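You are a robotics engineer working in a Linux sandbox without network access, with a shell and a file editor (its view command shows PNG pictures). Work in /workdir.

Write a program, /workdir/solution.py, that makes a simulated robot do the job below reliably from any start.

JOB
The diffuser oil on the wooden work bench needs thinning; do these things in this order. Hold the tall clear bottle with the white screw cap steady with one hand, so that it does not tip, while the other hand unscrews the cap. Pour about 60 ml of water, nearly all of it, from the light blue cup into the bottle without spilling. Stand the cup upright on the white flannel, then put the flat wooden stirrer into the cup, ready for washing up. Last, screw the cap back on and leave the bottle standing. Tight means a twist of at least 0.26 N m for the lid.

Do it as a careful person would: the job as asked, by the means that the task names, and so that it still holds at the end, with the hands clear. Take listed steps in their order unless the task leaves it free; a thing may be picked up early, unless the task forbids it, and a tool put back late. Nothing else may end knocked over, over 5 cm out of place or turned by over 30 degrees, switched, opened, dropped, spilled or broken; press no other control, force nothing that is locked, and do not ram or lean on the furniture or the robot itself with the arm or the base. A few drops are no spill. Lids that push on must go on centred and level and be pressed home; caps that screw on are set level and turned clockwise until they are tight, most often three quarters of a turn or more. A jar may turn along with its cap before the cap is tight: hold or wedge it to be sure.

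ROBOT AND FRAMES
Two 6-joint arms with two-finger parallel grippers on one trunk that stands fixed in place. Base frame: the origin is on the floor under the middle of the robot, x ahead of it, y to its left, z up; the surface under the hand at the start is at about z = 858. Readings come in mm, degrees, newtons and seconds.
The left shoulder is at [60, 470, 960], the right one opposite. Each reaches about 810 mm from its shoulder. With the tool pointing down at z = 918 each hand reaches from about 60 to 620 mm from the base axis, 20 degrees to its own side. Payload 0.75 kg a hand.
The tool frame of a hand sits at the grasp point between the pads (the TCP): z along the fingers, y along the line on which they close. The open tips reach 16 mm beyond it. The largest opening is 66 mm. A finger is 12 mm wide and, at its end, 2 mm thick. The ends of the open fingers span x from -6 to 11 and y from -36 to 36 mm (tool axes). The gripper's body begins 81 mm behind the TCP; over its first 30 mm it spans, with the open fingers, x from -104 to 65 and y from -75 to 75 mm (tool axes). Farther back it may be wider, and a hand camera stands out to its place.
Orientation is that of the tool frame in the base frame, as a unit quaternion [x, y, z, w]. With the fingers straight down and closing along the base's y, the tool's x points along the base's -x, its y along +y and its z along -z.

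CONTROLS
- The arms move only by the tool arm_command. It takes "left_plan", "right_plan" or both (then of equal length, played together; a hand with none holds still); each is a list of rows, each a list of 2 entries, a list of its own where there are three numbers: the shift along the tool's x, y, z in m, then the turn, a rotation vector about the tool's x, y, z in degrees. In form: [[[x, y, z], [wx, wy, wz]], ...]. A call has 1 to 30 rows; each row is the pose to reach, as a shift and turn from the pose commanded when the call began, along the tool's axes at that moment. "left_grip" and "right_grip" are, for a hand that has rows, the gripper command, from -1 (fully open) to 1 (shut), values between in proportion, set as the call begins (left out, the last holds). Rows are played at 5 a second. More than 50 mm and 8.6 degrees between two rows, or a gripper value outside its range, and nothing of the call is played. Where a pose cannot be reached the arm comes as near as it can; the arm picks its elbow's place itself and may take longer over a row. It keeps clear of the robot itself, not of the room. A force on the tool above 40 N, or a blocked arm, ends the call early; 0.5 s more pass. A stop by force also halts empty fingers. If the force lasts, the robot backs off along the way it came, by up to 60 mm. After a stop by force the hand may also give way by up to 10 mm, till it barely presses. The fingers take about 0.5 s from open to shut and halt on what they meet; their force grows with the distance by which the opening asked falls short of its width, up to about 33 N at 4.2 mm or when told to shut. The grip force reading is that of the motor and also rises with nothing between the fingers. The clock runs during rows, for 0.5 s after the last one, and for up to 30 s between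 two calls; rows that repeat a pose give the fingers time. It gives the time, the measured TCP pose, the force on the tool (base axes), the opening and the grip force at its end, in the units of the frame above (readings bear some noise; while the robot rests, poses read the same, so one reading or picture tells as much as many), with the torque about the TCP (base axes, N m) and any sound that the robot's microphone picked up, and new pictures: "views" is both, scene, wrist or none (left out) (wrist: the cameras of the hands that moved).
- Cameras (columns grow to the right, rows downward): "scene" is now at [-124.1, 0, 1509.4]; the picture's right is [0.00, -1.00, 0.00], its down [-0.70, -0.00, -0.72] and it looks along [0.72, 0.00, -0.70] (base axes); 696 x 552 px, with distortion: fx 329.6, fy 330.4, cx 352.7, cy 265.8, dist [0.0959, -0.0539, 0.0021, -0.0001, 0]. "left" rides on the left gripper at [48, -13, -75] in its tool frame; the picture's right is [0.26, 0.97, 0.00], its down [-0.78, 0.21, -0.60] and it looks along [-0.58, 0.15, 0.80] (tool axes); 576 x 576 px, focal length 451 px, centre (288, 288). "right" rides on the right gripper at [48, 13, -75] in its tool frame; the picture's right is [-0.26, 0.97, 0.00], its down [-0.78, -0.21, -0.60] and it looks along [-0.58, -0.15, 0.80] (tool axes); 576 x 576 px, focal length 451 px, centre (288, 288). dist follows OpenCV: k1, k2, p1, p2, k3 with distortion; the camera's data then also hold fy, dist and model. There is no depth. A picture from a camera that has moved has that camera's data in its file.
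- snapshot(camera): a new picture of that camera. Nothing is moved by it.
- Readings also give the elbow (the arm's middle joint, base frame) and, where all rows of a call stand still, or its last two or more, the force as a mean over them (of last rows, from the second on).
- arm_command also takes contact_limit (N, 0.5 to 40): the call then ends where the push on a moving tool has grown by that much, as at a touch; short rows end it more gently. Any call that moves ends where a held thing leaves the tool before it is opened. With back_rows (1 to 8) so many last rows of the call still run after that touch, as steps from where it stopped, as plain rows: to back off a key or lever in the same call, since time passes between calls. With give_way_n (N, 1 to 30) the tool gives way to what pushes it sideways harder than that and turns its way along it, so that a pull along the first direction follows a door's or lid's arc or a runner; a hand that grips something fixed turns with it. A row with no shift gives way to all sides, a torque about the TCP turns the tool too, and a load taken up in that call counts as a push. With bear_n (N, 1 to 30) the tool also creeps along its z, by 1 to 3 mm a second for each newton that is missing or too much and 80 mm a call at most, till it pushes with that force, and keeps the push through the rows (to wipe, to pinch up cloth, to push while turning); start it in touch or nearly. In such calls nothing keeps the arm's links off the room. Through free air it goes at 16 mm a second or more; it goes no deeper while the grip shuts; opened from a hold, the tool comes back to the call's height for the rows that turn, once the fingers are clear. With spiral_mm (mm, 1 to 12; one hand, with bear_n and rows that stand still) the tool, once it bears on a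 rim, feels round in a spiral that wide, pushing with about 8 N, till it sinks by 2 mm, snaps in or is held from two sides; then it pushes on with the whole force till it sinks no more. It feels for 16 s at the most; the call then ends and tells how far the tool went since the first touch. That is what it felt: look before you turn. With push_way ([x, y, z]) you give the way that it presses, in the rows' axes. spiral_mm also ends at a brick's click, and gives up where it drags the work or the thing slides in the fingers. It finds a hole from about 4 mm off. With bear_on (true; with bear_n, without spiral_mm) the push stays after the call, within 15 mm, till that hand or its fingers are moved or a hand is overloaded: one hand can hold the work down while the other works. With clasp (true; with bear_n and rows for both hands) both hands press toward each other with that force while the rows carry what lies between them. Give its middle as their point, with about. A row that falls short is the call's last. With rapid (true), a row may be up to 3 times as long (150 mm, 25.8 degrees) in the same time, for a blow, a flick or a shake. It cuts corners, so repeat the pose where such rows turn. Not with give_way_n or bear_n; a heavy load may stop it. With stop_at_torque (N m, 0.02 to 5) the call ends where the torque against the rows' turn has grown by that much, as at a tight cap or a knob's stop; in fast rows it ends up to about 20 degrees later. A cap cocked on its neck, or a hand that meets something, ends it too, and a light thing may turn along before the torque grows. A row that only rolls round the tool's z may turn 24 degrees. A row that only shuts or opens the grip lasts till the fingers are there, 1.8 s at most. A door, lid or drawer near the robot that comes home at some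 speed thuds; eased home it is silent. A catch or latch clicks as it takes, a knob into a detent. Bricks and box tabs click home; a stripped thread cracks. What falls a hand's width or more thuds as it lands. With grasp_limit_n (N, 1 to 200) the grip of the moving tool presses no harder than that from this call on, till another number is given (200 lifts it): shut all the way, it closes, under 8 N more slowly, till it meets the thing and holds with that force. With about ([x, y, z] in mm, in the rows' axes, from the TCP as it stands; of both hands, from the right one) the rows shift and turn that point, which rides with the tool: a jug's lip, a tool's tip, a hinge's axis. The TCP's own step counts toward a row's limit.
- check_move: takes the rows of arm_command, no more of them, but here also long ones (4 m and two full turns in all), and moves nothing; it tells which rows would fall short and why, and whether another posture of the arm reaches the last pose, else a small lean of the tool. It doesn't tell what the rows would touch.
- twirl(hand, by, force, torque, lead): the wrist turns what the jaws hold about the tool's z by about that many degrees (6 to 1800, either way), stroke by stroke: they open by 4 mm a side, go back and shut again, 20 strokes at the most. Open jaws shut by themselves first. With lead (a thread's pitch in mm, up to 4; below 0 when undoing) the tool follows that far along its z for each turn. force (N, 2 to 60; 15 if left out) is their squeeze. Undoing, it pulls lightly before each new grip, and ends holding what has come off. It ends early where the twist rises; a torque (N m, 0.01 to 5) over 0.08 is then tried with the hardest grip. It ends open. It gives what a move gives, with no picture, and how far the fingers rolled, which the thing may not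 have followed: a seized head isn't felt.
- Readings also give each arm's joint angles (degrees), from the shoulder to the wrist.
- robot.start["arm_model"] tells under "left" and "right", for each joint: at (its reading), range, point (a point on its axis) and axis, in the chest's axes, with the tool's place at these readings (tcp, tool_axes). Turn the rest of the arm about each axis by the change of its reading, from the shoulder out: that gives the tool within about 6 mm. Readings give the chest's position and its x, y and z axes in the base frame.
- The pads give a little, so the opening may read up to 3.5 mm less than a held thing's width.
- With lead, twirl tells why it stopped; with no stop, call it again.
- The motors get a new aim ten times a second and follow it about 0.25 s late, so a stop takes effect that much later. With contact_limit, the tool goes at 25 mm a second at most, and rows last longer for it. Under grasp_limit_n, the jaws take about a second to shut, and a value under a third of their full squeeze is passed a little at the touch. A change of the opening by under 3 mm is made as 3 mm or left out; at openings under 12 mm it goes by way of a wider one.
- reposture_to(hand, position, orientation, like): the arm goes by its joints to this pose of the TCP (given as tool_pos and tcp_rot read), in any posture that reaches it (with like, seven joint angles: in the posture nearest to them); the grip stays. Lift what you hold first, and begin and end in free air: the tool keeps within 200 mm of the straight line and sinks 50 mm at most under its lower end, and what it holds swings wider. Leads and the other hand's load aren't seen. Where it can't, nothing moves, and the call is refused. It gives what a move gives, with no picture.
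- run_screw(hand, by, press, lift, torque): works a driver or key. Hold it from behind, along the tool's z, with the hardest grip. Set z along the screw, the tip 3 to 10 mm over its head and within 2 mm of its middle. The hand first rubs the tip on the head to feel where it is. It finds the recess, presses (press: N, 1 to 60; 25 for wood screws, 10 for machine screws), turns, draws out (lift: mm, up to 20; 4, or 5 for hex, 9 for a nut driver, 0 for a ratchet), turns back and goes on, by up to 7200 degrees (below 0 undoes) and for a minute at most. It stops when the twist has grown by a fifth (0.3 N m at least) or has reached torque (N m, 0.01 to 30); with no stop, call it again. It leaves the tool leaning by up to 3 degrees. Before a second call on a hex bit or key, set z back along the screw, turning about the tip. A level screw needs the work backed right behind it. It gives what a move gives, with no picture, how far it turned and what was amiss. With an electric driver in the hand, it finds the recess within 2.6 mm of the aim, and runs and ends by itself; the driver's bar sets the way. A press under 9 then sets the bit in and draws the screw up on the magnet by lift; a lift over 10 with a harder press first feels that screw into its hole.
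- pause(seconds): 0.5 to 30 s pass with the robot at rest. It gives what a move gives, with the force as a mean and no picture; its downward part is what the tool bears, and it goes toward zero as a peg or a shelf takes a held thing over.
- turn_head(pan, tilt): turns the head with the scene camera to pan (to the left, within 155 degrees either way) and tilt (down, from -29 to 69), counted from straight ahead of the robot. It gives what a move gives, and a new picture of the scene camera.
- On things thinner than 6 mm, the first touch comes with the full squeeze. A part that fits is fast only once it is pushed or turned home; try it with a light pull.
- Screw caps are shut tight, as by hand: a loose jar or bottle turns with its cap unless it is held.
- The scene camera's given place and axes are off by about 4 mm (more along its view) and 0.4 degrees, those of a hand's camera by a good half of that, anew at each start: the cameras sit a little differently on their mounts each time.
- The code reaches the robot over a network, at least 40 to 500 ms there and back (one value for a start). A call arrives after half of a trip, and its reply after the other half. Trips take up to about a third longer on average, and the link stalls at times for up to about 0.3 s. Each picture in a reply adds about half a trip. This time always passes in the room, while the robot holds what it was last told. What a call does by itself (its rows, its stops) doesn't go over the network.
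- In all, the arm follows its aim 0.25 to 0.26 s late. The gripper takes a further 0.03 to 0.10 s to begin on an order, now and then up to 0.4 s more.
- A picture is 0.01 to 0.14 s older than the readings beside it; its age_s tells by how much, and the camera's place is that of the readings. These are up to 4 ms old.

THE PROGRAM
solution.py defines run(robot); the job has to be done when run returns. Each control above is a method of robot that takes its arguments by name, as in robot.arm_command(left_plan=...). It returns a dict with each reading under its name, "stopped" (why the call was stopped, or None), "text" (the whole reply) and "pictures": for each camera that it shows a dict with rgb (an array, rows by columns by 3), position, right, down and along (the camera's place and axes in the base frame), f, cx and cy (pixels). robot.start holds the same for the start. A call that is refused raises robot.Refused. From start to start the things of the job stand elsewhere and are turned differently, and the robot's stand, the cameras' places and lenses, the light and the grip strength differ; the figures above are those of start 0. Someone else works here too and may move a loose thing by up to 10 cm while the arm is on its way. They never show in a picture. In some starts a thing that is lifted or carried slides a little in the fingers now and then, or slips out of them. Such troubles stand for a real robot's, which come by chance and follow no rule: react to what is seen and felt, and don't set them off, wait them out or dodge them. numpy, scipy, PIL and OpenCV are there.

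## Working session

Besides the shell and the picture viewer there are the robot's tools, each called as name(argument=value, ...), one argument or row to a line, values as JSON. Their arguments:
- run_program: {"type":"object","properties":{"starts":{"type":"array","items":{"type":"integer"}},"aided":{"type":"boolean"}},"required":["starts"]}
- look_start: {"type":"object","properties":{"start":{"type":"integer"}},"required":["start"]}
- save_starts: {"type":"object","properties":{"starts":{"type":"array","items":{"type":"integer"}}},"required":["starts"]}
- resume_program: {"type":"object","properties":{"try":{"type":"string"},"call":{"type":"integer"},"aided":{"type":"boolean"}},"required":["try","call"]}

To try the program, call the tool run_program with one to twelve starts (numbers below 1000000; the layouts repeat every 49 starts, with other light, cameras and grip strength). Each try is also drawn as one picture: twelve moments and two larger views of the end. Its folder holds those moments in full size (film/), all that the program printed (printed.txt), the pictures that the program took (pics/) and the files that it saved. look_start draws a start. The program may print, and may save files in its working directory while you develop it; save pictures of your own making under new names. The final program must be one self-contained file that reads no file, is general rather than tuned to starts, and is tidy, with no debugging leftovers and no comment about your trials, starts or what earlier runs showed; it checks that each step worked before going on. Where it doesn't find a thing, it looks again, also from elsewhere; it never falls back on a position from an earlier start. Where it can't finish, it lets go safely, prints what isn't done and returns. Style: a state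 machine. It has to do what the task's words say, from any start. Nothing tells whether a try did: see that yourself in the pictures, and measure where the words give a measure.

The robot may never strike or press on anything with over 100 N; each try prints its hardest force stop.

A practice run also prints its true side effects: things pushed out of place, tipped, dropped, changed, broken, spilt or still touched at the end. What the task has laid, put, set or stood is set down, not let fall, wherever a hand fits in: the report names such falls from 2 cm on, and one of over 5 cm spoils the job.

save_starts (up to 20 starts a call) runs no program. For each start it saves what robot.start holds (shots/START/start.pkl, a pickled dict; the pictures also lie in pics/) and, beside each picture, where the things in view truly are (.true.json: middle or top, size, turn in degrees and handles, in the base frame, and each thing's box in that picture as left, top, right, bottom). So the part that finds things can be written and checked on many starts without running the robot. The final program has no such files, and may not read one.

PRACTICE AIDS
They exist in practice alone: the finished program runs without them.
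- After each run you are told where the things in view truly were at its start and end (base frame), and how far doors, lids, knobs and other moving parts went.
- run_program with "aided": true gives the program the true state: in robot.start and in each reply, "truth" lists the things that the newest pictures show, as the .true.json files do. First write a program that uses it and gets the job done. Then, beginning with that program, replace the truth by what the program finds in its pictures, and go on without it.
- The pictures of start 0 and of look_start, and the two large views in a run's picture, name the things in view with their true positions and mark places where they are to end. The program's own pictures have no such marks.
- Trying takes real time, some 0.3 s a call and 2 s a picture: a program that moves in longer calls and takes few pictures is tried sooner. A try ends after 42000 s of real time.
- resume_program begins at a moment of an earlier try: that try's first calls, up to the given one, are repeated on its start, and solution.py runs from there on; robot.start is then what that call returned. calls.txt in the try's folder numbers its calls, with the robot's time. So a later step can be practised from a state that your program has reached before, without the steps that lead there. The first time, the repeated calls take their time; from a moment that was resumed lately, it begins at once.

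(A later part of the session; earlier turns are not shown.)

```bash
cd /workdir/dev; ls; cat t41.py; cat t43.py
```

```text
S
a_kin.py
b_cam.py
c_see.py
d_move.py
design.py
devlog.py
dry.py
e_plan.py
ed.py
exp1.py
exp10.py
exp11.py
exp12.py
exp13.py
exp14.py
exp15.py
exp2.py
exp20.py
exp3.py
exp4.py
exp5.py
exp6.py
exp7.py
exp8.py
exp9.py
f_hand.py
fit1.py
fit2.py
fits.py
fr.py
g_job.py
kin.py
lib.py
lock
main.py
mem.py
mk.sh
mkpre.py
mkset.py
mkset2.py
mkworlds.py
mkworlds2.py
mont.py
nopour.py
par.txt
par2.txt
pourexp.py
pourexp2.py
pourexp3.py
seq.py
sets.txt
sfm.py
slide.py
spy.py
t.py
t10.py
t11.py
t11b.py
t12.py
t13.py
t14.py
t15.py
t16.py
t17.py
t18.py
t19.py
t2.py
t20.py
t21.py
t22.py
t23.py
t24.py
t25.py
t26.py
t27.py
t28.py
t29.py
t3.py
t30.py
t31.py
t32.py
t33.py
t34.py
t35.py
t36.py
t37.py
t38.py
t39.py
t4.py
t40.py
t41.py
t42.py
t43.py
t44.py
t5.py
t6.py
t7.py
t8.py
t9.py
test1.py
test_cal.py
top.py
tr.py
# level of the liquid before and after the pour, from a try's pics/ folder
from lib import *
import json
from multiprocessing import Pool
START=pickle.load(open('/workdir/shots/0/start.pkl','rb'))
zs=np.arange(55,100,.2)
def views_of(name):
    arms={h:Arm(h,START) for h in HANDS}; head=Head(); V=[]
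    for f in sorted(glob.glob(f'../runs/{name}/pics/*.png')):
        k,c=os.path.basename(f)[:-4].split('_'); p=json.load(open(f[:-4]+'.json')); p['rgb']=np.asarray(Image.open(f).convert('RGB'))
        if c!='scene':
            a=arms[c]
            if k=='000': a.mount=np.linalg.inv(a.chain(a.read)[0])@camera_pose(p)
            q=a.posture(camera_pose(p)@np.linalg.inv(a.mount))
            if q is None: continue
            a.read=q
        v=View(p,arms.get(c,head)); v.k=int(k); v.cam=c; v.nom=camera_pose(p); V.append(v)
    X=calibrate(V[3:23],[*arms.values(),head]); z=np.percentile(X[(abs(X[:,0]-500)<300)&(abs(X[:,2]-858)<30),2],20)
    for v in V: v.place()
    balance(V[3:23],z); return V,z
def strip(v,pose,b):
    pose,sh=max((fit_outline(b.parts,[v],turned(pose,a),[5,5,1,0,0,8],(12,9,6,4,3,2,1.5)) for a in range(-45,45,15)),key=lambda f:f[1])
    r=ring(36.5,0,360,3.3); w=apply(pose,r)-pose[:3,3]; j=(unit(w)@unit((pose[:3,3]-v.origin)*[1,1,0])).argmax(); r=np.roll(r,60-j,0)[:120]
    return v.project(apply(pose,r[None]+UP*zs[::-1,None,None]))
def f(name):
    V,z=views_of(name)
    i=next(i for i in range(25,len(V)-1) if V[i].cam==V[i+1].cam!='scene' and max(gap_between(V[i].nom,V[i+1].nom))<1)
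    b=Bottle(); b.shut=False; W=[v for v in V[i-8:i] if v.cam in(V[i].cam,'scene')][-3:]; v=V[i]
    def aim(v,h): return v.origin+v.pose[:3,2]*(z+h-v.origin[2])/v.pose[2,2]
    c=aim(v,190); g=level_grid(c-200,c+200,z); pose,_=locate(b,W,g,np.linalg.norm((g-c)[...,:2],axis=2)<30)
    px=strip(v,pose,b); S=[np.nan_to_num(sample(x.rgb,px)) for x in V[i:i+2]]
    late=min((u for u in V[i+10:] if u.cam!='scene'),key=lambda u:np.linalg.norm((aim(u,123)-c)[:2])); S.append(np.nan_to_num(sample(late.rgb,strip(late,pose,b))))
    o=(np.hstack(S)*1.6).clip(0,255).astype(np.uint8); o[::25,115:125]=o[::25,235:245]=255; cv2.putText(o,name[9:],(3,14),0,.5,(255,255,0),1)
    return o
if __name__=='__main__':
    with Pool(2) as p: ims=p.map(f,sys.argv[1:],1)
    sheet(ims,min(len(ims),3))
import glob,sys,numpy as np
from PIL import Image
ims=[]
for s in sys.argv[1:]:
    im=Image.open(glob.glob(f'/workdir/runs/{s}/film/11_*')[0]).convert('RGB'); w,h=im.size
    ims.append(np.asarray(im.crop((int(w*.35),int(h*.22),int(w*.75),int(h*.62))).resize((320,230),Image.LANCZOS)))
ims+=[0*ims[0]]*(-len(ims)%4)
Image.fromarray(np.vstack([np.hstack(ims[i:i+4]) for i in range(0,len(ims),4)])).save('/workdir/m2.png')
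```

```bash
cd /workdir/dev; cat f_hand.py
```

```text
# ---------------------------------------------------------------- finding, fetching and putting down

SURE, SHIFTED = 0.2, 18.0
BENCH_TOP = (170, -700), (730, 700)


def withdrawn(stance, hold, distance):
    """The stance that goes with the tool backed off along its fingers."""
    return stance @ frame(-hold[:3, 2] * distance)


class Handler(Driver):
    """Looks for the things and moves them about. A `use` is a function from an arm and a hold to a plan or None."""

    def __init__(self, robot):
        super().__init__(robot)
        self.things = Cup(), Bottle(), Stirrer(), Flannel(), Cap()
        self.cup, self.bottle, self.stirrer, self.flannel, self.cap = self.things
        self.views, self.visited, self.bench, self.missed = [], NO_BALLS, None, None
        self.chance, self.latest = np.random.default_rng(0), self.arms["left"]
        self.whim = np.zeros(3)

    def carrier(self, thing):
        return next((arm for arm in self.arms.values() if arm.thing is thing), None)

    def space(self, arm, tips, near=None, beside=(READY,)):
        return Space(arm, self.bench, self.things, tips, near, beside)

    def present_space(self, arm, beside=()):
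        return self.space(arm, tip_balls(arm.opening, arm.thing, arm.hold), beside=[arm.other.goal, *beside])

    def travel(self, arm, goal):
        """Goes to a posture through free air."""
        arm.entry = None
        if not np.allclose(arm.goal, goal, atol=1e-3):
            upright = arm.hold[2, :3] if arm.thing and arm.thing.spills else None
            self.move(arm, self.present_space(arm).route(arm.goal, goal, upright), speed=150.0 if arm.thing else 220.0)
        arm.entry, self.latest = arm.forward(goal), arm

    def enter(self, plans):
        """Goes to where the first plan begins to which there is a way. Returns that plan, or None."""
        for plan in itertools.islice(plans, 5):
            with contextlib.suppress(Cramped):
                self.travel(plan.arm, plan.path[0])
                return plan
        return None

    def back_off(self, arm):
        """After a trouble: notes a lost load, opens an empty hand and goes out the way it came in."""
        if arm.thing and self.grip(arm, 0) < EMPTY:
            self.lose(arm.thing, arm.pose[:3, 3])
            arm.thing = None
        if not arm.thing:
            self.grip(arm, MAX_OPENING)
        if arm.entry is not None and arm.follow([arm.entry], arm.goal):
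            self.leave(arm, arm.entry)

    def retire(self, arm):
        """Takes an arm out of the way, and keeps upright what can spill."""
        if arm.thing and arm.thing.spills:
            scripts = [(z / 100 - y / 50, [turned(frame((380, arm.side * y, self.bench.z + z)), spin)], arm.hold)
                       for y, z, spin in itertools.product((260, 430), (40, 140), range(0, 360, 20))]
            self.enter(self.present_space(arm).plans(scripts, arm.goal))
        else:
            self.travel(arm, READY)

    def park(self):
        """Retires both arms; if it can, the one that came last goes first."""
        first = self.latest
        try:
            self.retire(first)
        except Cramped:
            first = first.other
            self.retire(first)
        self.retire(first.other)

    # looking

    def look(self, arm, point, toward=None, apart=None, dip=36, beside=()):
        """A view of a point by an empty hand, from near the posture `toward` and another side than the view `apart`.

        The hand stays clear of the path `beside`, which the other arm has before it.
        The `whim` favours one way of looking, so that a step that is tried again gets other pictures.
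        """
        space, eye, scripts = self.present_space(arm, beside[::-4]), np.linalg.inv(arm.eye()), []
        screens = np.r_[space.far, space.near]
        screens = screens[np.linalg.norm(screens[:, :2] - point[:2], axis=1) > 45]
        for distance, heading, pitch in itertools.product((260, 340, 450, 600), range(-140, 141, 14), (24, 38, 52, 66)):
            way = tool_axes(heading, pitch)[:, 2]
            sight = balls((np.linspace(point - way * 50, point - way * distance, 20), 0))
            cost = distance / 70 + 8 * ramp(spacing(sight, screens), 35, 0) + ((pitch - dip) / 20) ** 2
            cost -= way @ self.whim
            if apart:
                cost += 8 * ramp(np.degrees(np.arccos(way @ apart.pose[:3, 2] * 0.9999)), 55, 0)
            scripts += [(cost, [frame(point - way * distance, tool_axes(heading, pitch, r))], eye) for r in (-90, 90)]
        self.enter(space.plans(scripts, arm.goal if toward is None else toward))
        return self.view(arm)

    def look_round(self):
        """Views of the whole bench by the head and by the empty hands, from other places each time."""
        views = []
        for arm in [arm for arm in self.arms.values() if not arm.thing]:
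            for y in (420, 230, 40):
                point = np.array([430, arm.side * y, self.bench.z + 120]) + self.chance.uniform(-50, 50, 3)
                views.append(self.look(arm, point, dip=55))
            self.travel(arm, READY)
        return views + [self.scene(pan) for pan in (20, -20)]

    def map_bench(self, z):
        for thing in self.things:
            if thing.pose is not None and cdist(thing.spheres, self.visited).min(1, initial=np.inf).max() > 6:
                self.visited = np.r_[self.visited, thing.spheres]
        self.bench = Bench(self.views, z, self.visited)

    def seek(self, thing, views, anywhere=False):
        """Locates a thing on the bench top, away from its edges: round where it was last, or anywhere."""
        if anywhere:
            grid, near = level_grid(*BENCH_TOP, self.bench.z), True
        else:
            grid = level_grid(thing.place - 220, thing.place + 220, thing.place[2])
            near = np.linalg.norm(grid - thing.place, axis=2) < 125
        inland = self.bench.look_up(self.bench.inland, grid).T > 0.5
        return locate(thing, views, grid, near & inland, None if anywhere else thing.pose)

    def find(self, things, views):
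        """Locates things. Only those not seen yet and the one that has been `missed` may be far off."""
        for thing in things:
            pose, sureness = self.seek(thing, views, thing.pose is None or thing is self.missed)
            if sureness > SURE:
                thing.pose = pose

    def find_again(self):
        """Locates anew whatever lies on the bench and is still needed."""
        self.find([thing for thing in self.things if thing.pose is not None and not thing.done], self.look_round())
        self.map_bench(self.bench.z)

    def lose(self, thing, place):
        """Notes that a thing has fallen to the bench somewhere round a place."""
        self.missed, thing.pose, thing.done = thing, frame([*place[:2], self.bench.z]), False

    def confirm(self, thing, views):
        """Makes sure that a thing is about where it was, and refines its pose."""
        pose, sureness = self.seek(thing, views)
        distance, angle = gap_between(pose, thing.pose)
        stayed = sureness > SURE and max(distance, angle * thing.flat) < SHIFTED
        self.missed = thing
        if stayed or sureness > 2 * SURE:
            thing.pose, self.missed = pose, None
        if not stayed:
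            raise Trouble(f"the {thing.name} is not where it was expected")

    def check_hold(self, arm, outside=None):
        """Measures how the thing sits in the fingers: by the hand's own camera, the cup in doubt also from outside."""
        view, thing, before = self.view(arm), arm.thing, arm.hold
        if arm.opening < EMPTY:
            raise Trouble(f"the {thing.name} has left the fingers")

        def fit(swing):
            hold = nudged(before, (0, 0, 0, 0, swing, 0))
            return fit_held(thing, [view], arm.pose @ np.linalg.inv(hold), [5, 0.2, 5, 0.3, 3, 0.3])

        def merit(found):
            return found[1] + 0.6 * view.sees(apply(found[0], thing.shapes[0])).mean() + 0.05 * (found is first)

        pose, share = first = fit(0)
        if share < 0.66 or max(gap_between(pose, arm.load_pose)) > 10:
            pose, share = max([first, *(found for found in map(fit, thing.swings) if found[1] > 0.62)], key=merit)
            if thing is self.cup:
                found = fit_hanging(thing, outside or self.view_load(arm), arm.pose)
                if found[1] > 0.8 and (share < 0.5 or max(gap_between(found[0], pose)) > 12):
                    pose, share = found
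        if share > 0.5:
            arm.hold = np.linalg.inv(pose) @ arm.pose
        if max(gap_between(before, arm.hold)) > SHIFTED:
            raise Trouble(f"the {thing.name} has slid in the fingers")

    def view_load(self, arm):
        """Views of what a hand holds, by the head and from two sides by the other hand."""
        posture, point = arm.other.goal, arm.pose[:3, 3]
        views = [self.scene(), self.look(arm.other, point)]
        views.append(self.look(arm.other, point, apart=views[1]))
        self.travel(arm.other, posture)
        return views

    def sight_up(self, plan, target, height):
        """Views a held thing and its target together, from two sides, with the other hand, and corrects both.

        Returns the plan's stances, shifted along with the target.
        """
        arm, before = plan.arm, target.place
        views = [self.look(arm.other, before + UP * height, beside=plan.path)]
        views.append(self.look(arm.other, before + UP * height, apart=views[0], beside=plan.path))
        outside = views + [self.scene()]
        self.confirm(target, outside)
        target.pose, _ = fit_outline(target.parts, views, target.pose, [3, 3, 3, 0, 0, 3], (3, 2, 1.5))
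        self.check_hold(arm, outside)
        seen, share = fit_held(arm.thing, views, arm.load_pose, [3, 3, 4, 1, 2, 1])
        if share > 0.3:
            arm.hold = np.linalg.inv(seen) @ arm.pose
        elif arm.thing.spills:
            raise Trouble(f"the {arm.thing.name} is not to be seen in the hand")
        return frame(target.place - before) @ plan.stances

    def watch_hold(self, arm):
        """After sighting up: one more view by the other hand. Tells whether the thing has slid in the fingers."""
        seen, share = fit_held(arm.thing, [self.view(arm.other)], arm.load_pose, [3, 0.3, 3, 0.3, 3, 0.3])
        slid = share > 0.7 and max(gap_between(seen, arm.load_pose)) > 4
        if slid:
            arm.hold = np.linalg.inv(seen) @ arm.pose
        return slid

    # taking

    def graspings(self, arm, thing, grips, pose=None):
        """Plans to come in on a thing in one of some grips and to lift it."""
        stances = [turned(thing.pose if pose is None else pose, spin) for spin in thing.spins]
        scripts = [(cost, [withdrawn(s, hold, thing.stand_off), s, raised(s, 45)], hold)
                   for s in stances for cost, hold in grips]
        return self.space(arm, tip_balls(thing.span), [thing, self.flannel]).plans(scripts)

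    def surround(self, thing, plan):
        """Brings open fingers round a thing, watching it on the way. Returns the tool's pose as it should be."""
        if plan is None:
            raise Cramped(f"the {thing.name} is out of reach")
        arm, grip = plan.arm, np.linalg.inv(thing.datum) @ plan.stances[1] @ plan.hold
        self.grip(arm, MAX_OPENING)
        self.confirm(thing, [self.look(arm, thing.spheres[:, :3].mean(0), plan.path[0], dip=45), self.scene()])
        self.grip(arm, thing.span)
        self.travel(arm, plan.path[0])
        for distance in (28, 11 * thing.flat):
            pose, share = thing.fit_near(self.view(arm))
            if share < 0.35 or gap_between(pose, thing.pose)[0] > SHIFTED:
                self.missed = thing
                raise Trouble(f"the {thing.name} is not in front of the fingers")
            thing.pose = pose
            tool = thing.datum @ grip
            self.line(arm, backed(tool, distance + 20), backed(tool, distance), speed=50.0)
            self.settle(arm, tries=2)
        if thing.flat:
            self.touch_down(arm, tool)
        return tool

    def shut(self, arm, thing):
        if abs(self.grip(arm, 0) - thing.girth) > thing.leeway:
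            self.missed = thing
            raise Trouble(f"the fingers have missed the {thing.name}")

    def pick(self, thing, grips):
        """Lifts a thing in one of the grips listed for each arm."""
        plan = cheapest(next(self.graspings(arm, thing, grips[arm]), None) for arm in grips)
        wanted, arm = self.surround(thing, plan), plan.arm
        self.shut(arm, thing)
        arm.thing, arm.hold, thing.pose = thing, plan.hold @ np.linalg.inv(wanted) @ arm.pose, None
        arm.hold[1, 3] = 0
        self.leave(arm, raised(wanted, 45))
        self.check_hold(arm)
        return arm

    def fetch(self, thing, use):
        """Gets a thing into a hand that can use it, by way of the bench if need be. Returns the plan for the use."""
        self.empty_hands(but=thing)
        plans = {arm: [(cost, hold, use(arm, hold)) for cost, hold in thing.grips] for arm in self.arms.values()}
        apt = {arm: [(cost + plan.cost, hold) for cost, hold, plan in plans[arm] if plan] for arm in plans}
        others = [(12 + cost / 4, hold) for cost, hold in thing.grips]
        for _ in range(4):
            if not any(apt.values()):
                break
            arm = self.carrier(thing) or self.pick(thing, {a: apt[a] + others for a in apt})
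            plan = use(arm, arm.hold)
            if plan:
                return plan
            apt[arm] = [(cost, hold) for cost, hold in apt[arm] if max(gap_between(hold, arm.hold)) > 5]
            self.put_aside(arm, lambda pose: cheapest(next(self.graspings(a, thing, apt[a], pose), None) for a in apt))
        raise Cramped(f"no hand can take the {thing.name} where it has to go")

    # putting down

    def puttings(self, arm, thing, hold, places, near=()):
        """Plans to set a thing down at one of some places (cost, pose) and to back off."""
        scripts = [(cost, [raised(s, 45), s, withdrawn(s, hold, thing.stand_off)], hold)
                   for cost, pose in places for s in (turned(pose, spin) for spin in range(0, 360, 15))]
        return self.space(arm, tip_balls(thing.span, thing, hold), near).plans(scripts, arm.thing and arm.goal)

    def put(self, plan):
        """From above the planned place: sets the thing down and lets go."""
        arm, stance = plan.arm, plan.stances[1]
        self.check_hold(arm)
        self.line(arm, raised(stance, 25) @ arm.hold, raised(stance, 8) @ arm.hold, speed=50.0)
        self.touch_down(arm, stance @ arm.hold)
        self.let_go(arm, stance)

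    def let_go(self, arm, stance):
        thing, arm.thing = arm.thing, None
        thing.pose = stance
        self.grip(arm, thing.span)
        self.leave(arm, backed(stance @ arm.hold, thing.stand_off))

    def put_aside(self, arm, taking, toward=(400, 0), shunned=()):
        """Sets the held thing down on the bare bench, where `taking` gives a good plan for what comes next."""
        thing = arm.thing
        others = np.concatenate([t.spheres for t in self.things if t.pose is not None])
        spots = level_grid((260, -390), (600, 450), self.bench.z, 30).reshape(-1, 3)
        gaps = (cdist(spots[:, :2], others[:, :2]) - others[:, 3]).min(1)
        costs = (5 * ramp(gaps, 150, 40) + np.linalg.norm(spots[:, :2] - toward, axis=1) / 120
                 + sum(10 * ramp(np.linalg.norm(spots - place, axis=1), 130, 40) for place in shunned))
        free = (gaps > 45) & (self.bench.look_up(self.bench.bare, spots) > 50)
        options = []
        for k in sorted(np.flatnonzero(free), key=costs.__getitem__):
            places = [(costs[k] + height, frame(spots[k] + UP * height)) for height in (0, 12)]
            plans = self.puttings(arm, thing, arm.hold, places)
            for plan in itertools.islice(plans, 12 if thing.flat else 1):
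                if self.bench.look_up(self.bench.bare, apply(plan.stances[1], thing.body[:, :3])).min() > 8:
                    sequel = taking(plan.stances[1])
                    options += [plan._replace(cost=plan.cost + sequel.cost)] if sequel else []
            if len(options) > 15:
                break
        plan = self.enter(sorted(options, key=lambda plan: plan.cost))
        if plan is None:
            raise Cramped(f"there is no place to put the {thing.name} down")
        self.put(plan)
        self.park()

    def empty_hands(self, but=None):
        """Each hand lays what it carries down on its own side, where it can take it again."""
        for arm in self.arms.values():
            thing = arm.thing
            if thing not in (None, but):
                self.put_aside(arm, lambda pose: next(self.graspings(arm, thing, thing.grips, pose), None),
                               (420, 330 * arm.side))
```

```bash
cd /workdir/dev; cat g_job.py
```

```text
# ---------------------------------------------------------------- the job

BENCH_HEIGHT = 858
POUR_TILTS = [0, 15, 30, 48, 50, 54, 58, 62, 66, 70, 75, 78, 82.3]
HOOK = [(0, 32, 0), (7, 14, 16), (7, -7, 16), (7, -3, 16), (-8, -6, 16), (-4, -12, 0), (0, -22, 0)]
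STRIDE = 20
TIGHT, LEAST_FRICTION = 0.26, 0.2
NEARBY = 150
TRIES = 10
STEPS = {
    "calibrate_arms": "calibrating the arms",
    "find_things": "finding the things",
    "unscrew": "unscrewing the cap",
    "pour": "pouring the water",
    "stand_cup": "standing the cup on the flannel",
    "dip_stirrer": "putting the stirrer into the cup",
    "set_cap_on": "setting the cap on the bottle",
    "tighten": "screwing the cap tight",
    "return_bottle": "standing the bottle where it was",
}


def pouring_stance(mouth, heading, lip, tilt):
    """The cup, tilted along a heading, with the point of its rim at the bearing `lip` close over the bottle's mouth."""
    ahead = np.interp(tilt, [0, 30, 48], [-45, -24, -3])
    above = (3.2 + np.clip((ahead + 15) * np.tan(np.radians(86.4 - max(tilt, 30))), 0, 30)
             + np.interp(tilt, [0, 40, 52], [20, 4, 0]))
    return (turned(frame(mouth), heading) @ frame((ahead, 0, above), rot_y(np.radians(tilt)))
            @ turned(frame((-Cup.RIM, 0, -Cup.HEIGHT)), -lip))


class Job(Handler):
    """A state machine: each state is a method that returns the name of the next."""

    def __init__(self, robot):
        super().__init__(robot)
        self.step = self.holder = self.home = self.dipped = None
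        self.cramps = self.screwed = 0
        self.bad_places, self.cocked, self.troubles = [], False, collections.Counter()

    def run(self):
        state = "calibrate_arms"
        while state:
            self.step = state if state in STEPS else self.step
            self.whim = self.chance.normal(0, 3, 3) * (self.troubles[self.step] > 1)
            try:
                state = getattr(self, state)()
            except (Trouble, ValueError, IndexError, cv2.error) as trouble:
                print(f"Trouble in {STEPS[self.step]}: {trouble}")
                self.troubles[self.step] += 3 if isinstance(trouble, Stuck) else 1
                self.cramps = (self.cramps * (self.troubles[self.step] > 1) + 1) * isinstance(trouble, Cramped)
                state = "recover" if self.troubles[self.step] < TRIES else "give_up"

    # plans

    def pouring(self, arm, hold, place):
        """Stances: off the bottle, tilted just short of pouring (the fourth), and on until only a sip is left."""
        if hold[2, 3] > Cup.HEIGHT - 31 or all(max(gap_between(hold, grip)) > SHIFTED for _, grip in Cup.grips):
            return None
        scripts = []
        for heading, lip in itertools.product(range(0, 360, 10), (-60, 60, -40, 40)):
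            stances = [raised(pouring_stance(place + UP * Bottle.MOUTH, heading, lip, tilt), height)
                       for tilt, height in zip(POUR_TILTS, [60, 25, 22, 16] + [0] * 20)]
            stances[0] = frame(-35 * tool_axes(heading, 0)[:, 2]) @ stances[0]
            scripts.append((0, stances, hold))
        return next(self.space(arm, tip_balls(Cup.girth, self.cup, hold), [self.bottle]).plans(scripts), None)

    def standing(self, arm, hold):
        places = [(np.hypot(x, y) / 5, raised(self.flannel.pose @ frame((x, y, 0)), Flannel.THICK))
                  for x, y, _ in [(0, 0, 0), *ring(20, 0, 8)]]
        return next(self.puttings(arm, self.cup, hold, places, [self.flannel]), None)

    def returning(self, arm, hold):
        places = [(np.hypot(x, y) / 10, self.home @ frame((x, y, 0))) for x, y, _ in [(0, 0, 0), *ring(80, 0, 8)]]
        places = [(cost, pose) for cost, pose in places if self.bench.look_up(self.bench.bare, pose[None, :3, 3]) > 40]
        return next(self.puttings(arm, self.bottle, hold, places), None)

    def dipping(self, arm, hold):
        """Stances: the paddle over the cup, at its rim and on its floor, then the hand backed off."""
        if Stirrer.TIP[0] - hold[0, 3] < Cup.HEIGHT + 15:
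            return None
        scripts = []
        for heading, lean in itertools.product(range(0, 360, 15), (22, -22)):
            axes = rot_y(np.radians(90 - lean))
            stances = [turned(frame(self.cup.place), heading) @ frame((ahead * np.sign(lean), 0, z), axes)
                       @ frame(np.negative(Stirrer.TIP))
                       for ahead, z in ((-4, Cup.HEIGHT + 30), (-4, Cup.HEIGHT - 10), (12, Cup.FLOOR + 3))]
            scripts.append((0, stances + [withdrawn(stances[-1], hold, Stirrer.stand_off)], hold))
        return next(self.space(arm, tip_balls(Stirrer.span), [self.cup]).plans(scripts), None)

    def turning(self, arm, partner, place):
        """Stances of the cap: over the bottle, then on its seat through one clockwise stroke."""
        seat = frame(place + UP * Bottle.CAP_SEAT)
        scripts = []
        for heading, (short, stroke) in itertools.product(range(0, 360, 10), ((0, 100), (0.5, 80), (1.5, 60), (4, 40))):
            stances = [turned(seat, heading - angle) for angle in range(0, stroke + 1, STRIDE)]
            scripts += [(short + cost, [raised(stances[0], 56), *stances], hold) for cost, hold in Cap.grips]
        return next(self.space(arm, tip_balls(Cap.span), [self.bottle], [partner]).plans(scripts), None)

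    def hooking(self, arm, partner, place, hold):
        """Stances of the cap: over the bottle, tilted, resting on the mouth (the third), snug, righted, on, turned."""
        scripts = []
        for heading, way in itertools.product(range(0, 360, 10), (-1, 1)):
            mouth = turned(frame(place + UP * Bottle.MOUTH), heading)
            stances = [mouth @ frame((way * x, 0, z), rot_y(np.radians(way * tilt))) for x, z, tilt in HOOK]
            scripts.append((0, stances + [raised(turned(stances[-1], -2 * STRIDE), -5)], hold))
        return next(self.space(arm, tip_balls(Cap.span), [self.bottle], [partner]).plans(scripts), None)

    def steadying(self, workers, work, pose):
        """The plan by which one hand holds the bottle so that the other, one of the workers, can work on its top."""
        options = []
        for arm in workers:
            for plan in itertools.islice(self.graspings(arm.other, self.bottle, Bottle.grips, pose), 4):
                sequel = work(arm, arm.other.posture(plan.stances[1] @ plan.hold), pose[:3, 3])
                options.append(sequel and plan._replace(cost=plan.cost + sequel.cost))
        return cheapest(options)

    def serving(self, pose):
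        """The plan to steady the bottle at a pose, with the cost of pouring into it there added."""
        plan = self.steadying(self.arms.values(), self.turning, pose)
        sequel = plan and cheapest(self.pouring(arm, Cup.grips[0][1], pose[:3, 3]) for arm in self.arms.values())
        return sequel and plan._replace(cost=plan.cost + sequel.cost)

    def capping(self, arm, hold):
        return self.steadying([arm], functools.partial(self.hooking, hold=hold), self.bottle.pose)

    # both hands on the bottle

    def steady_bottle(self, workers, work):
        """Takes the bottle by its neck and brings the other hand over it. Returns that hand's plan."""
        if not self.holder:
            self.park()
            plan = self.steadying(workers, work, self.bottle.pose)
            self.surround(self.bottle, plan)
            self.shut(plan.arm, self.bottle)
            self.holder = plan.arm
        plan = work(self.holder.other, self.holder.goal, self.bottle.place)
        if plan is None:
            raise Trouble("the bottle's top is out of reach")
        self.travel(plan.arm, plan.path[0])
        return plan

    def straddle_cap(self, height):
        """Steadies the bottle and brings open fingers round the cap, which sits at a height over its seat.

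        Returns that hand, its stroke in degrees and a point on the cap's axis.
        """
        plan = self.steady_bottle(self.arms.values(), self.turning)
        arm, seat = plan.arm, raised(plan.stances[1], height)
        self.grip(arm, Cap.span)
        self.line(arm, seat @ plan.hold, speed=50.0)
        seen, share = fit_held(self.cap, [self.view(arm)], seat, [2, 2, 2, 0.3, 0.3, 0])
        axis = seen[:3, 3] if share > 0.5 and gap_between(seen, seat)[0] < 7 else seat[:3, 3]
        self.line(arm, frame(axis, seat[:3, :3]) @ plan.hold)
        return arm, STRIDE * (len(plan.stances) - 2), axis

    def swing(self, arm, axis, degrees, lead=0.0):
        """Turns the tool round the upright through `axis`, anticlockwise, rising by `lead` in a full turn."""
        tool = frame(-axis) @ arm.forward(arm.goal)
        angles = np.linspace(0, degrees, int(abs(degrees) / 8) + 2)[1:]
        self.line(arm, *[turned(frame(axis + UP * lead * angle / 360), angle) @ tool for angle in angles])

    def regrip_cap(self, arm, axis, degrees):
        self.grip(arm, Cap.span)
        self.swing(arm, axis, degrees)
        self.settle(arm, tries=2)
        self.shut(arm, self.cap)

    def stride(self, arm, axis, lead=0.0):
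        """Turns the tool one stride clockwise. Returns the twist read against it, the joints' friction included."""
        self.swing(arm, axis, -STRIDE, lead)
        return self.reply[arm.name + "_moment"][2]

    def shift_cap(self, arm, height):
        """Moves the cap up or down, and tells whether it went along against the hand that holds the bottle."""
        before = arm.pose[2, 3] - self.holder.pose[2, 3]
        self.line(arm, raised(arm.forward(arm.goal), height), speed=20.0)
        return (arm.pose[2, 3] - self.holder.pose[2, 3] - before) / height > 0.6

    def take_cap_off(self):
        arm, stroke, axis = self.straddle_cap(0)
        for needed in (320, 150, 150, 150):
            for angle in np.diff(np.linspace(0, needed, -(-needed // stroke) + 1)):
                self.regrip_cap(arm, axis, -angle)
                self.swing(arm, axis, angle, Bottle.LEAD)
            if self.shift_cap(arm, 12):
                break
            self.shift_cap(arm, -12)
        else:
            raise Stuck("the cap does not come off")
        tool = arm.forward(arm.goal)
        stance = frame([*axis[:2], tool[2, 3] - CAP_GRIP[2]], rot_z(np.arctan2(tool[1, 2], tool[0, 2])))
        arm.thing, arm.hold, self.bottle.shut = self.cap, np.linalg.inv(stance) @ tool, False
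        self.leave(arm, raised(tool, 40))
        self.check_hold(arm)
        self.free_bottle()
        self.travel(arm.other, READY)

    def hook_cap(self, arm, stances):
        """Rests the tilted cap on the mouth, draws its low edge snug round the neck and rights it on the way down.

        Tells whether it went on.
        """
        self.line(arm, *stances[1:3] @ arm.hold, speed=20.0, spin=15.0)
        rest = arm.load_pose[2, 3]
        stances = raised(stances, rest - self.bottle.place[2] - Bottle.MOUTH)
        self.line(arm, *stances[3:-1] @ arm.hold, speed=12.0, spin=12.0)
        if arm.load_pose[2, 3] < rest - 11:
            return True
        self.line(arm, raised(arm.pose, 12), speed=30.0)
        return False

    def start_thread(self, arm):
        """Presses the hooked cap lightly onto its thread, turns it until that holds it, and lets go."""
        self.ease(arm)
        self.line(arm, raised(arm.pose, -6), speed=12.0)
        axis = arm.load_pose[:3, 3]
        arm.thing, self.bottle.shut, self.screwed = None, True, 2 * STRIDE
        self.swing(arm, axis, -self.screwed, Bottle.LEAD)
        self.ease(arm)
        self.grip(arm, Cap.span)
        self.swing(arm, axis, self.screwed)
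        self.leave(arm, arm.entry)

    def free_bottle(self):
        holder, self.holder = self.holder, None
        self.grip(holder, Bottle.span)
        self.leave(holder, backed(holder.forward(holder.goal), Bottle.stand_off))

    def back_out(self):
        """Both hands leave their work, the one that holds the bottle last."""
        for arm in sorted(self.arms.values(), key=lambda arm: arm is self.holder):
            self.back_off(arm)
        self.holder = None

    # checks

    def cup_on_flannel(self):
        return np.abs(apply(np.linalg.inv(self.flannel.pose), self.cup.place)[:2]).max() < 40

    def inspect_cup(self):
        """Locates the standing cup, and tells whether there is wood to be seen in its mouth."""
        arm = self.arms["left" if self.cup.place[1] > 0 else "right"]
        views = [self.look(arm, self.cup.place + UP * 50, dip=55)]
        self.park()
        views.append(self.scene())
        self.confirm(self.cup, views)
        mouth = apply(self.cup.pose, [ring(radius, Cup.HEIGHT) for radius in np.sqrt(np.arange(20, 800, 40))])
        return any(np.mean(sample(light_blue(view), view.project(mouth)) < 0.25) > 0.035 for view in views)

    # the states

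    def calibrate_arms(self):
        self.views += self.survey()
        zeros = {arm: arm.zero for arm in self.arms.values()}
        try:
            points = calibrate(self.views, [*zeros, self.head])
        finally:
            for arm, zero in zeros.items():
                arm.goal = arm.goal + arm.zero - zero
        near = points[(np.abs(points[:, 0] - 500) < 300) & (np.abs(points[:, 2] - BENCH_HEIGHT) < 30)]
        if len(near) < 20:
            raise Trouble("the bench top is not to be seen")
        height = np.percentile(near[:, 2], 20)
        balance(self.views, height)
        self.map_bench(height)
        return "find_things"

    def find_things(self):
        wanted = self.cup, self.bottle, self.stirrer, self.flannel
        self.find([thing for thing in wanted if thing.pose is None], self.views)
        self.map_bench(np.median([self.bench.z] + [thing.place[2] for thing in wanted if thing.pose is not None]))
        if any(thing.pose is None for thing in wanted):
            self.find(wanted, self.look_round())
            self.map_bench(self.bench.z)
        missing = [thing.name for thing in wanted if thing.pose is None]
        if missing:
            raise Trouble("not found: " + ", ".join(missing))
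        return "unscrew"

    def unscrew(self):
        if self.bottle.shut:
            plan = self.serving(self.bottle.pose)
            if not self.bad_places and (plan is None or plan.cost > 6):
                return "make_room"
            self.take_cap_off()
        return "pour"

    def pour(self):
        """Pours in one steady tilt: a stream that falters runs down the cup's outside, a fast one overshoots."""
        plan = self.fetch(self.cup, functools.partial(self.pouring, place=self.bottle.place))
        arm = plan.arm
        self.travel(arm, plan.path[0])
        self.check_hold(arm)
        self.line(arm, *[stance @ arm.hold for stance in plan.stances[1:4]], speed=80.0, spin=18.0)
        stances = self.sight_up(plan, self.bottle, 190)
        self.line(arm, *stances[3:5] @ arm.hold, speed=30.0, spin=8.0)
        self.settle(arm, 1.5)
        if self.watch_hold(arm):
            self.line(arm, stances[4] @ arm.hold, speed=30.0, spin=8.0)
        self.line(arm, *stances[5:] @ arm.hold, speed=80.0, spin=7.5)
        self.watch_hold(arm)
        if np.degrees(np.arccos(arm.load_pose[2, 2])) < POUR_TILTS[-1] - 4:
            raise Trouble("the cup has not been tilted far enough")
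        self.step = "stand_cup"
        self.line(arm, *stances[-2::-1] @ arm.hold, speed=80.0, spin=25.0)
        self.travel(arm.other, READY)
        return "stand_cup"

    def stand_cup(self):
        if self.carrier(self.cup) or not self.cup_on_flannel():
            plan = self.fetch(self.cup, self.standing)
            self.travel(plan.arm, plan.path[0])
            view = self.look(plan.arm.other, self.flannel.place, dip=45, beside=plan.path)
            self.confirm(self.flannel, [view, self.scene()])
            self.put(plan)
            self.park()
        self.inspect_cup()
        if not self.cup_on_flannel():
            raise Trouble("the cup does not stand on the flannel")
        return "dip_stirrer"

    def dip_stirrer(self):
        if not self.cup_on_flannel():
            return "stand_cup"
        if self.dipped is not None and not self.carrier(self.stirrer):
            if self.inspect_cup():
                self.stirrer.pose, self.stirrer.done = self.dipped, True
                return "set_cap_on"
            if self.stirrer.done:
                self.lose(self.stirrer, self.cup.place)
                raise Trouble("the stirrer is not to be seen in the cup")
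        plan = self.fetch(self.stirrer, self.dipping)
        self.travel(plan.arm, plan.path[0])
        stances = self.sight_up(plan, self.cup, 110)
        for stance in stances[:3]:
            self.line(plan.arm, stance @ plan.arm.hold, speed=40.0)
        self.dipped, self.stirrer.done = stances[2], True
        self.let_go(plan.arm, self.dipped)
        self.park()
        return "dip_stirrer"

    def set_cap_on(self):
        if self.cocked and self.bottle.shut:
            self.take_cap_off()
        self.cocked = False
        if not self.bottle.shut:
            arm = self.fetch(self.cap, self.capping).arm.other
            stances = self.steady_bottle([arm], functools.partial(self.hooking, hold=arm.hold)).stances
            self.check_hold(arm)
            if not any(self.hook_cap(arm, frame(stances[0][:3, 1] * aside) @ stances) for aside in (0, 4, -4, 7, -7)):
                raise Trouble("the cap does not go onto the neck")
            self.start_thread(arm)
        return "tighten"

    def tighten(self):
        """Turns the cap in strides until, grip after grip, it takes the tight twist more than open fingers do."""
        arm, stroke, axis = self.straddle_cap(Bottle.LEAD)
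        idle = max(LEAST_FRICTION, *[self.stride(arm, axis) for _ in range(stroke // STRIDE)])
        angle, firm = stroke, 0
        while firm < 4 and self.screwed < 800:
            if angle == stroke or firm:
                self.regrip_cap(arm, axis, angle)
                angle = 0
            angle, self.screwed = angle + STRIDE, self.screwed + STRIDE
            twist = self.stride(arm, axis, Bottle.LEAD * (not firm)) - idle
            firm = firm + 1 if twist > TIGHT else max(firm - 1, 0)
        self.grip(arm, Cap.span)
        self.swing(arm, axis, angle)
        self.leave(arm, raised(arm.forward(arm.goal), 56))
        self.free_bottle()
        self.park()
        if firm < 4 or self.screwed < 220:
            self.step, self.cocked = "set_cap_on", True
            raise Trouble("the cap has not run down its thread and has to come off again")
        return "return_bottle"

    def return_bottle(self):
        if self.home is None or not self.carrier(self.bottle) and gap_between(self.bottle.pose, self.home)[0] < NEARBY:
            return None
        plan = self.fetch(self.bottle, self.returning)
        self.travel(plan.arm, plan.path[0])
        self.put(plan)
        self.park()
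        return None

    def recover(self):
        """Clears the hands and looks round. After every third trouble they lay down their load, to take it afresh."""
        self.back_out()
        for arm in self.arms.values():
            self.anchor(arm)
        if self.bench:
            self.park()
            self.find_again()
        if self.troubles[self.step] % 3 == 0:
            self.empty_hands(but=self.bottle)
        crowded = self.cramps > 1 or self.carrier(self.bottle)
        return "make_room" if crowded and self.step != "return_bottle" else self.step

    def make_room(self):
        """Stands the bottle where both hands can work on it, off wherever it was in the way or out of reach."""
        self.empty_hands(but=self.bottle)
        arm = self.carrier(self.bottle)
        if not arm:
            pose = self.bottle.pose
            arm = self.pick(self.bottle, dict.fromkeys(self.arms.values(), Bottle.grips))
            self.home = pose if self.home is None else self.home
            self.bad_places.append(pose[:3, 3])
        here = arm.load_pose[:2, 3]
        way = (450, -130 * np.sign(self.flannel.place[1])) - here
        self.put_aside(arm, self.serving, here + way * min(1, 110 / np.linalg.norm(way)), self.bad_places)
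        return self.step

    def give_up(self):
        steps = list(STEPS.values())
        print("Not done: " + ", ".join(steps[steps.index(STEPS[self.step]):]))
        for action in (self.back_out, self.empty_hands, self.park):
                action()
        return None


def run(robot):
    Job(robot).run()
```

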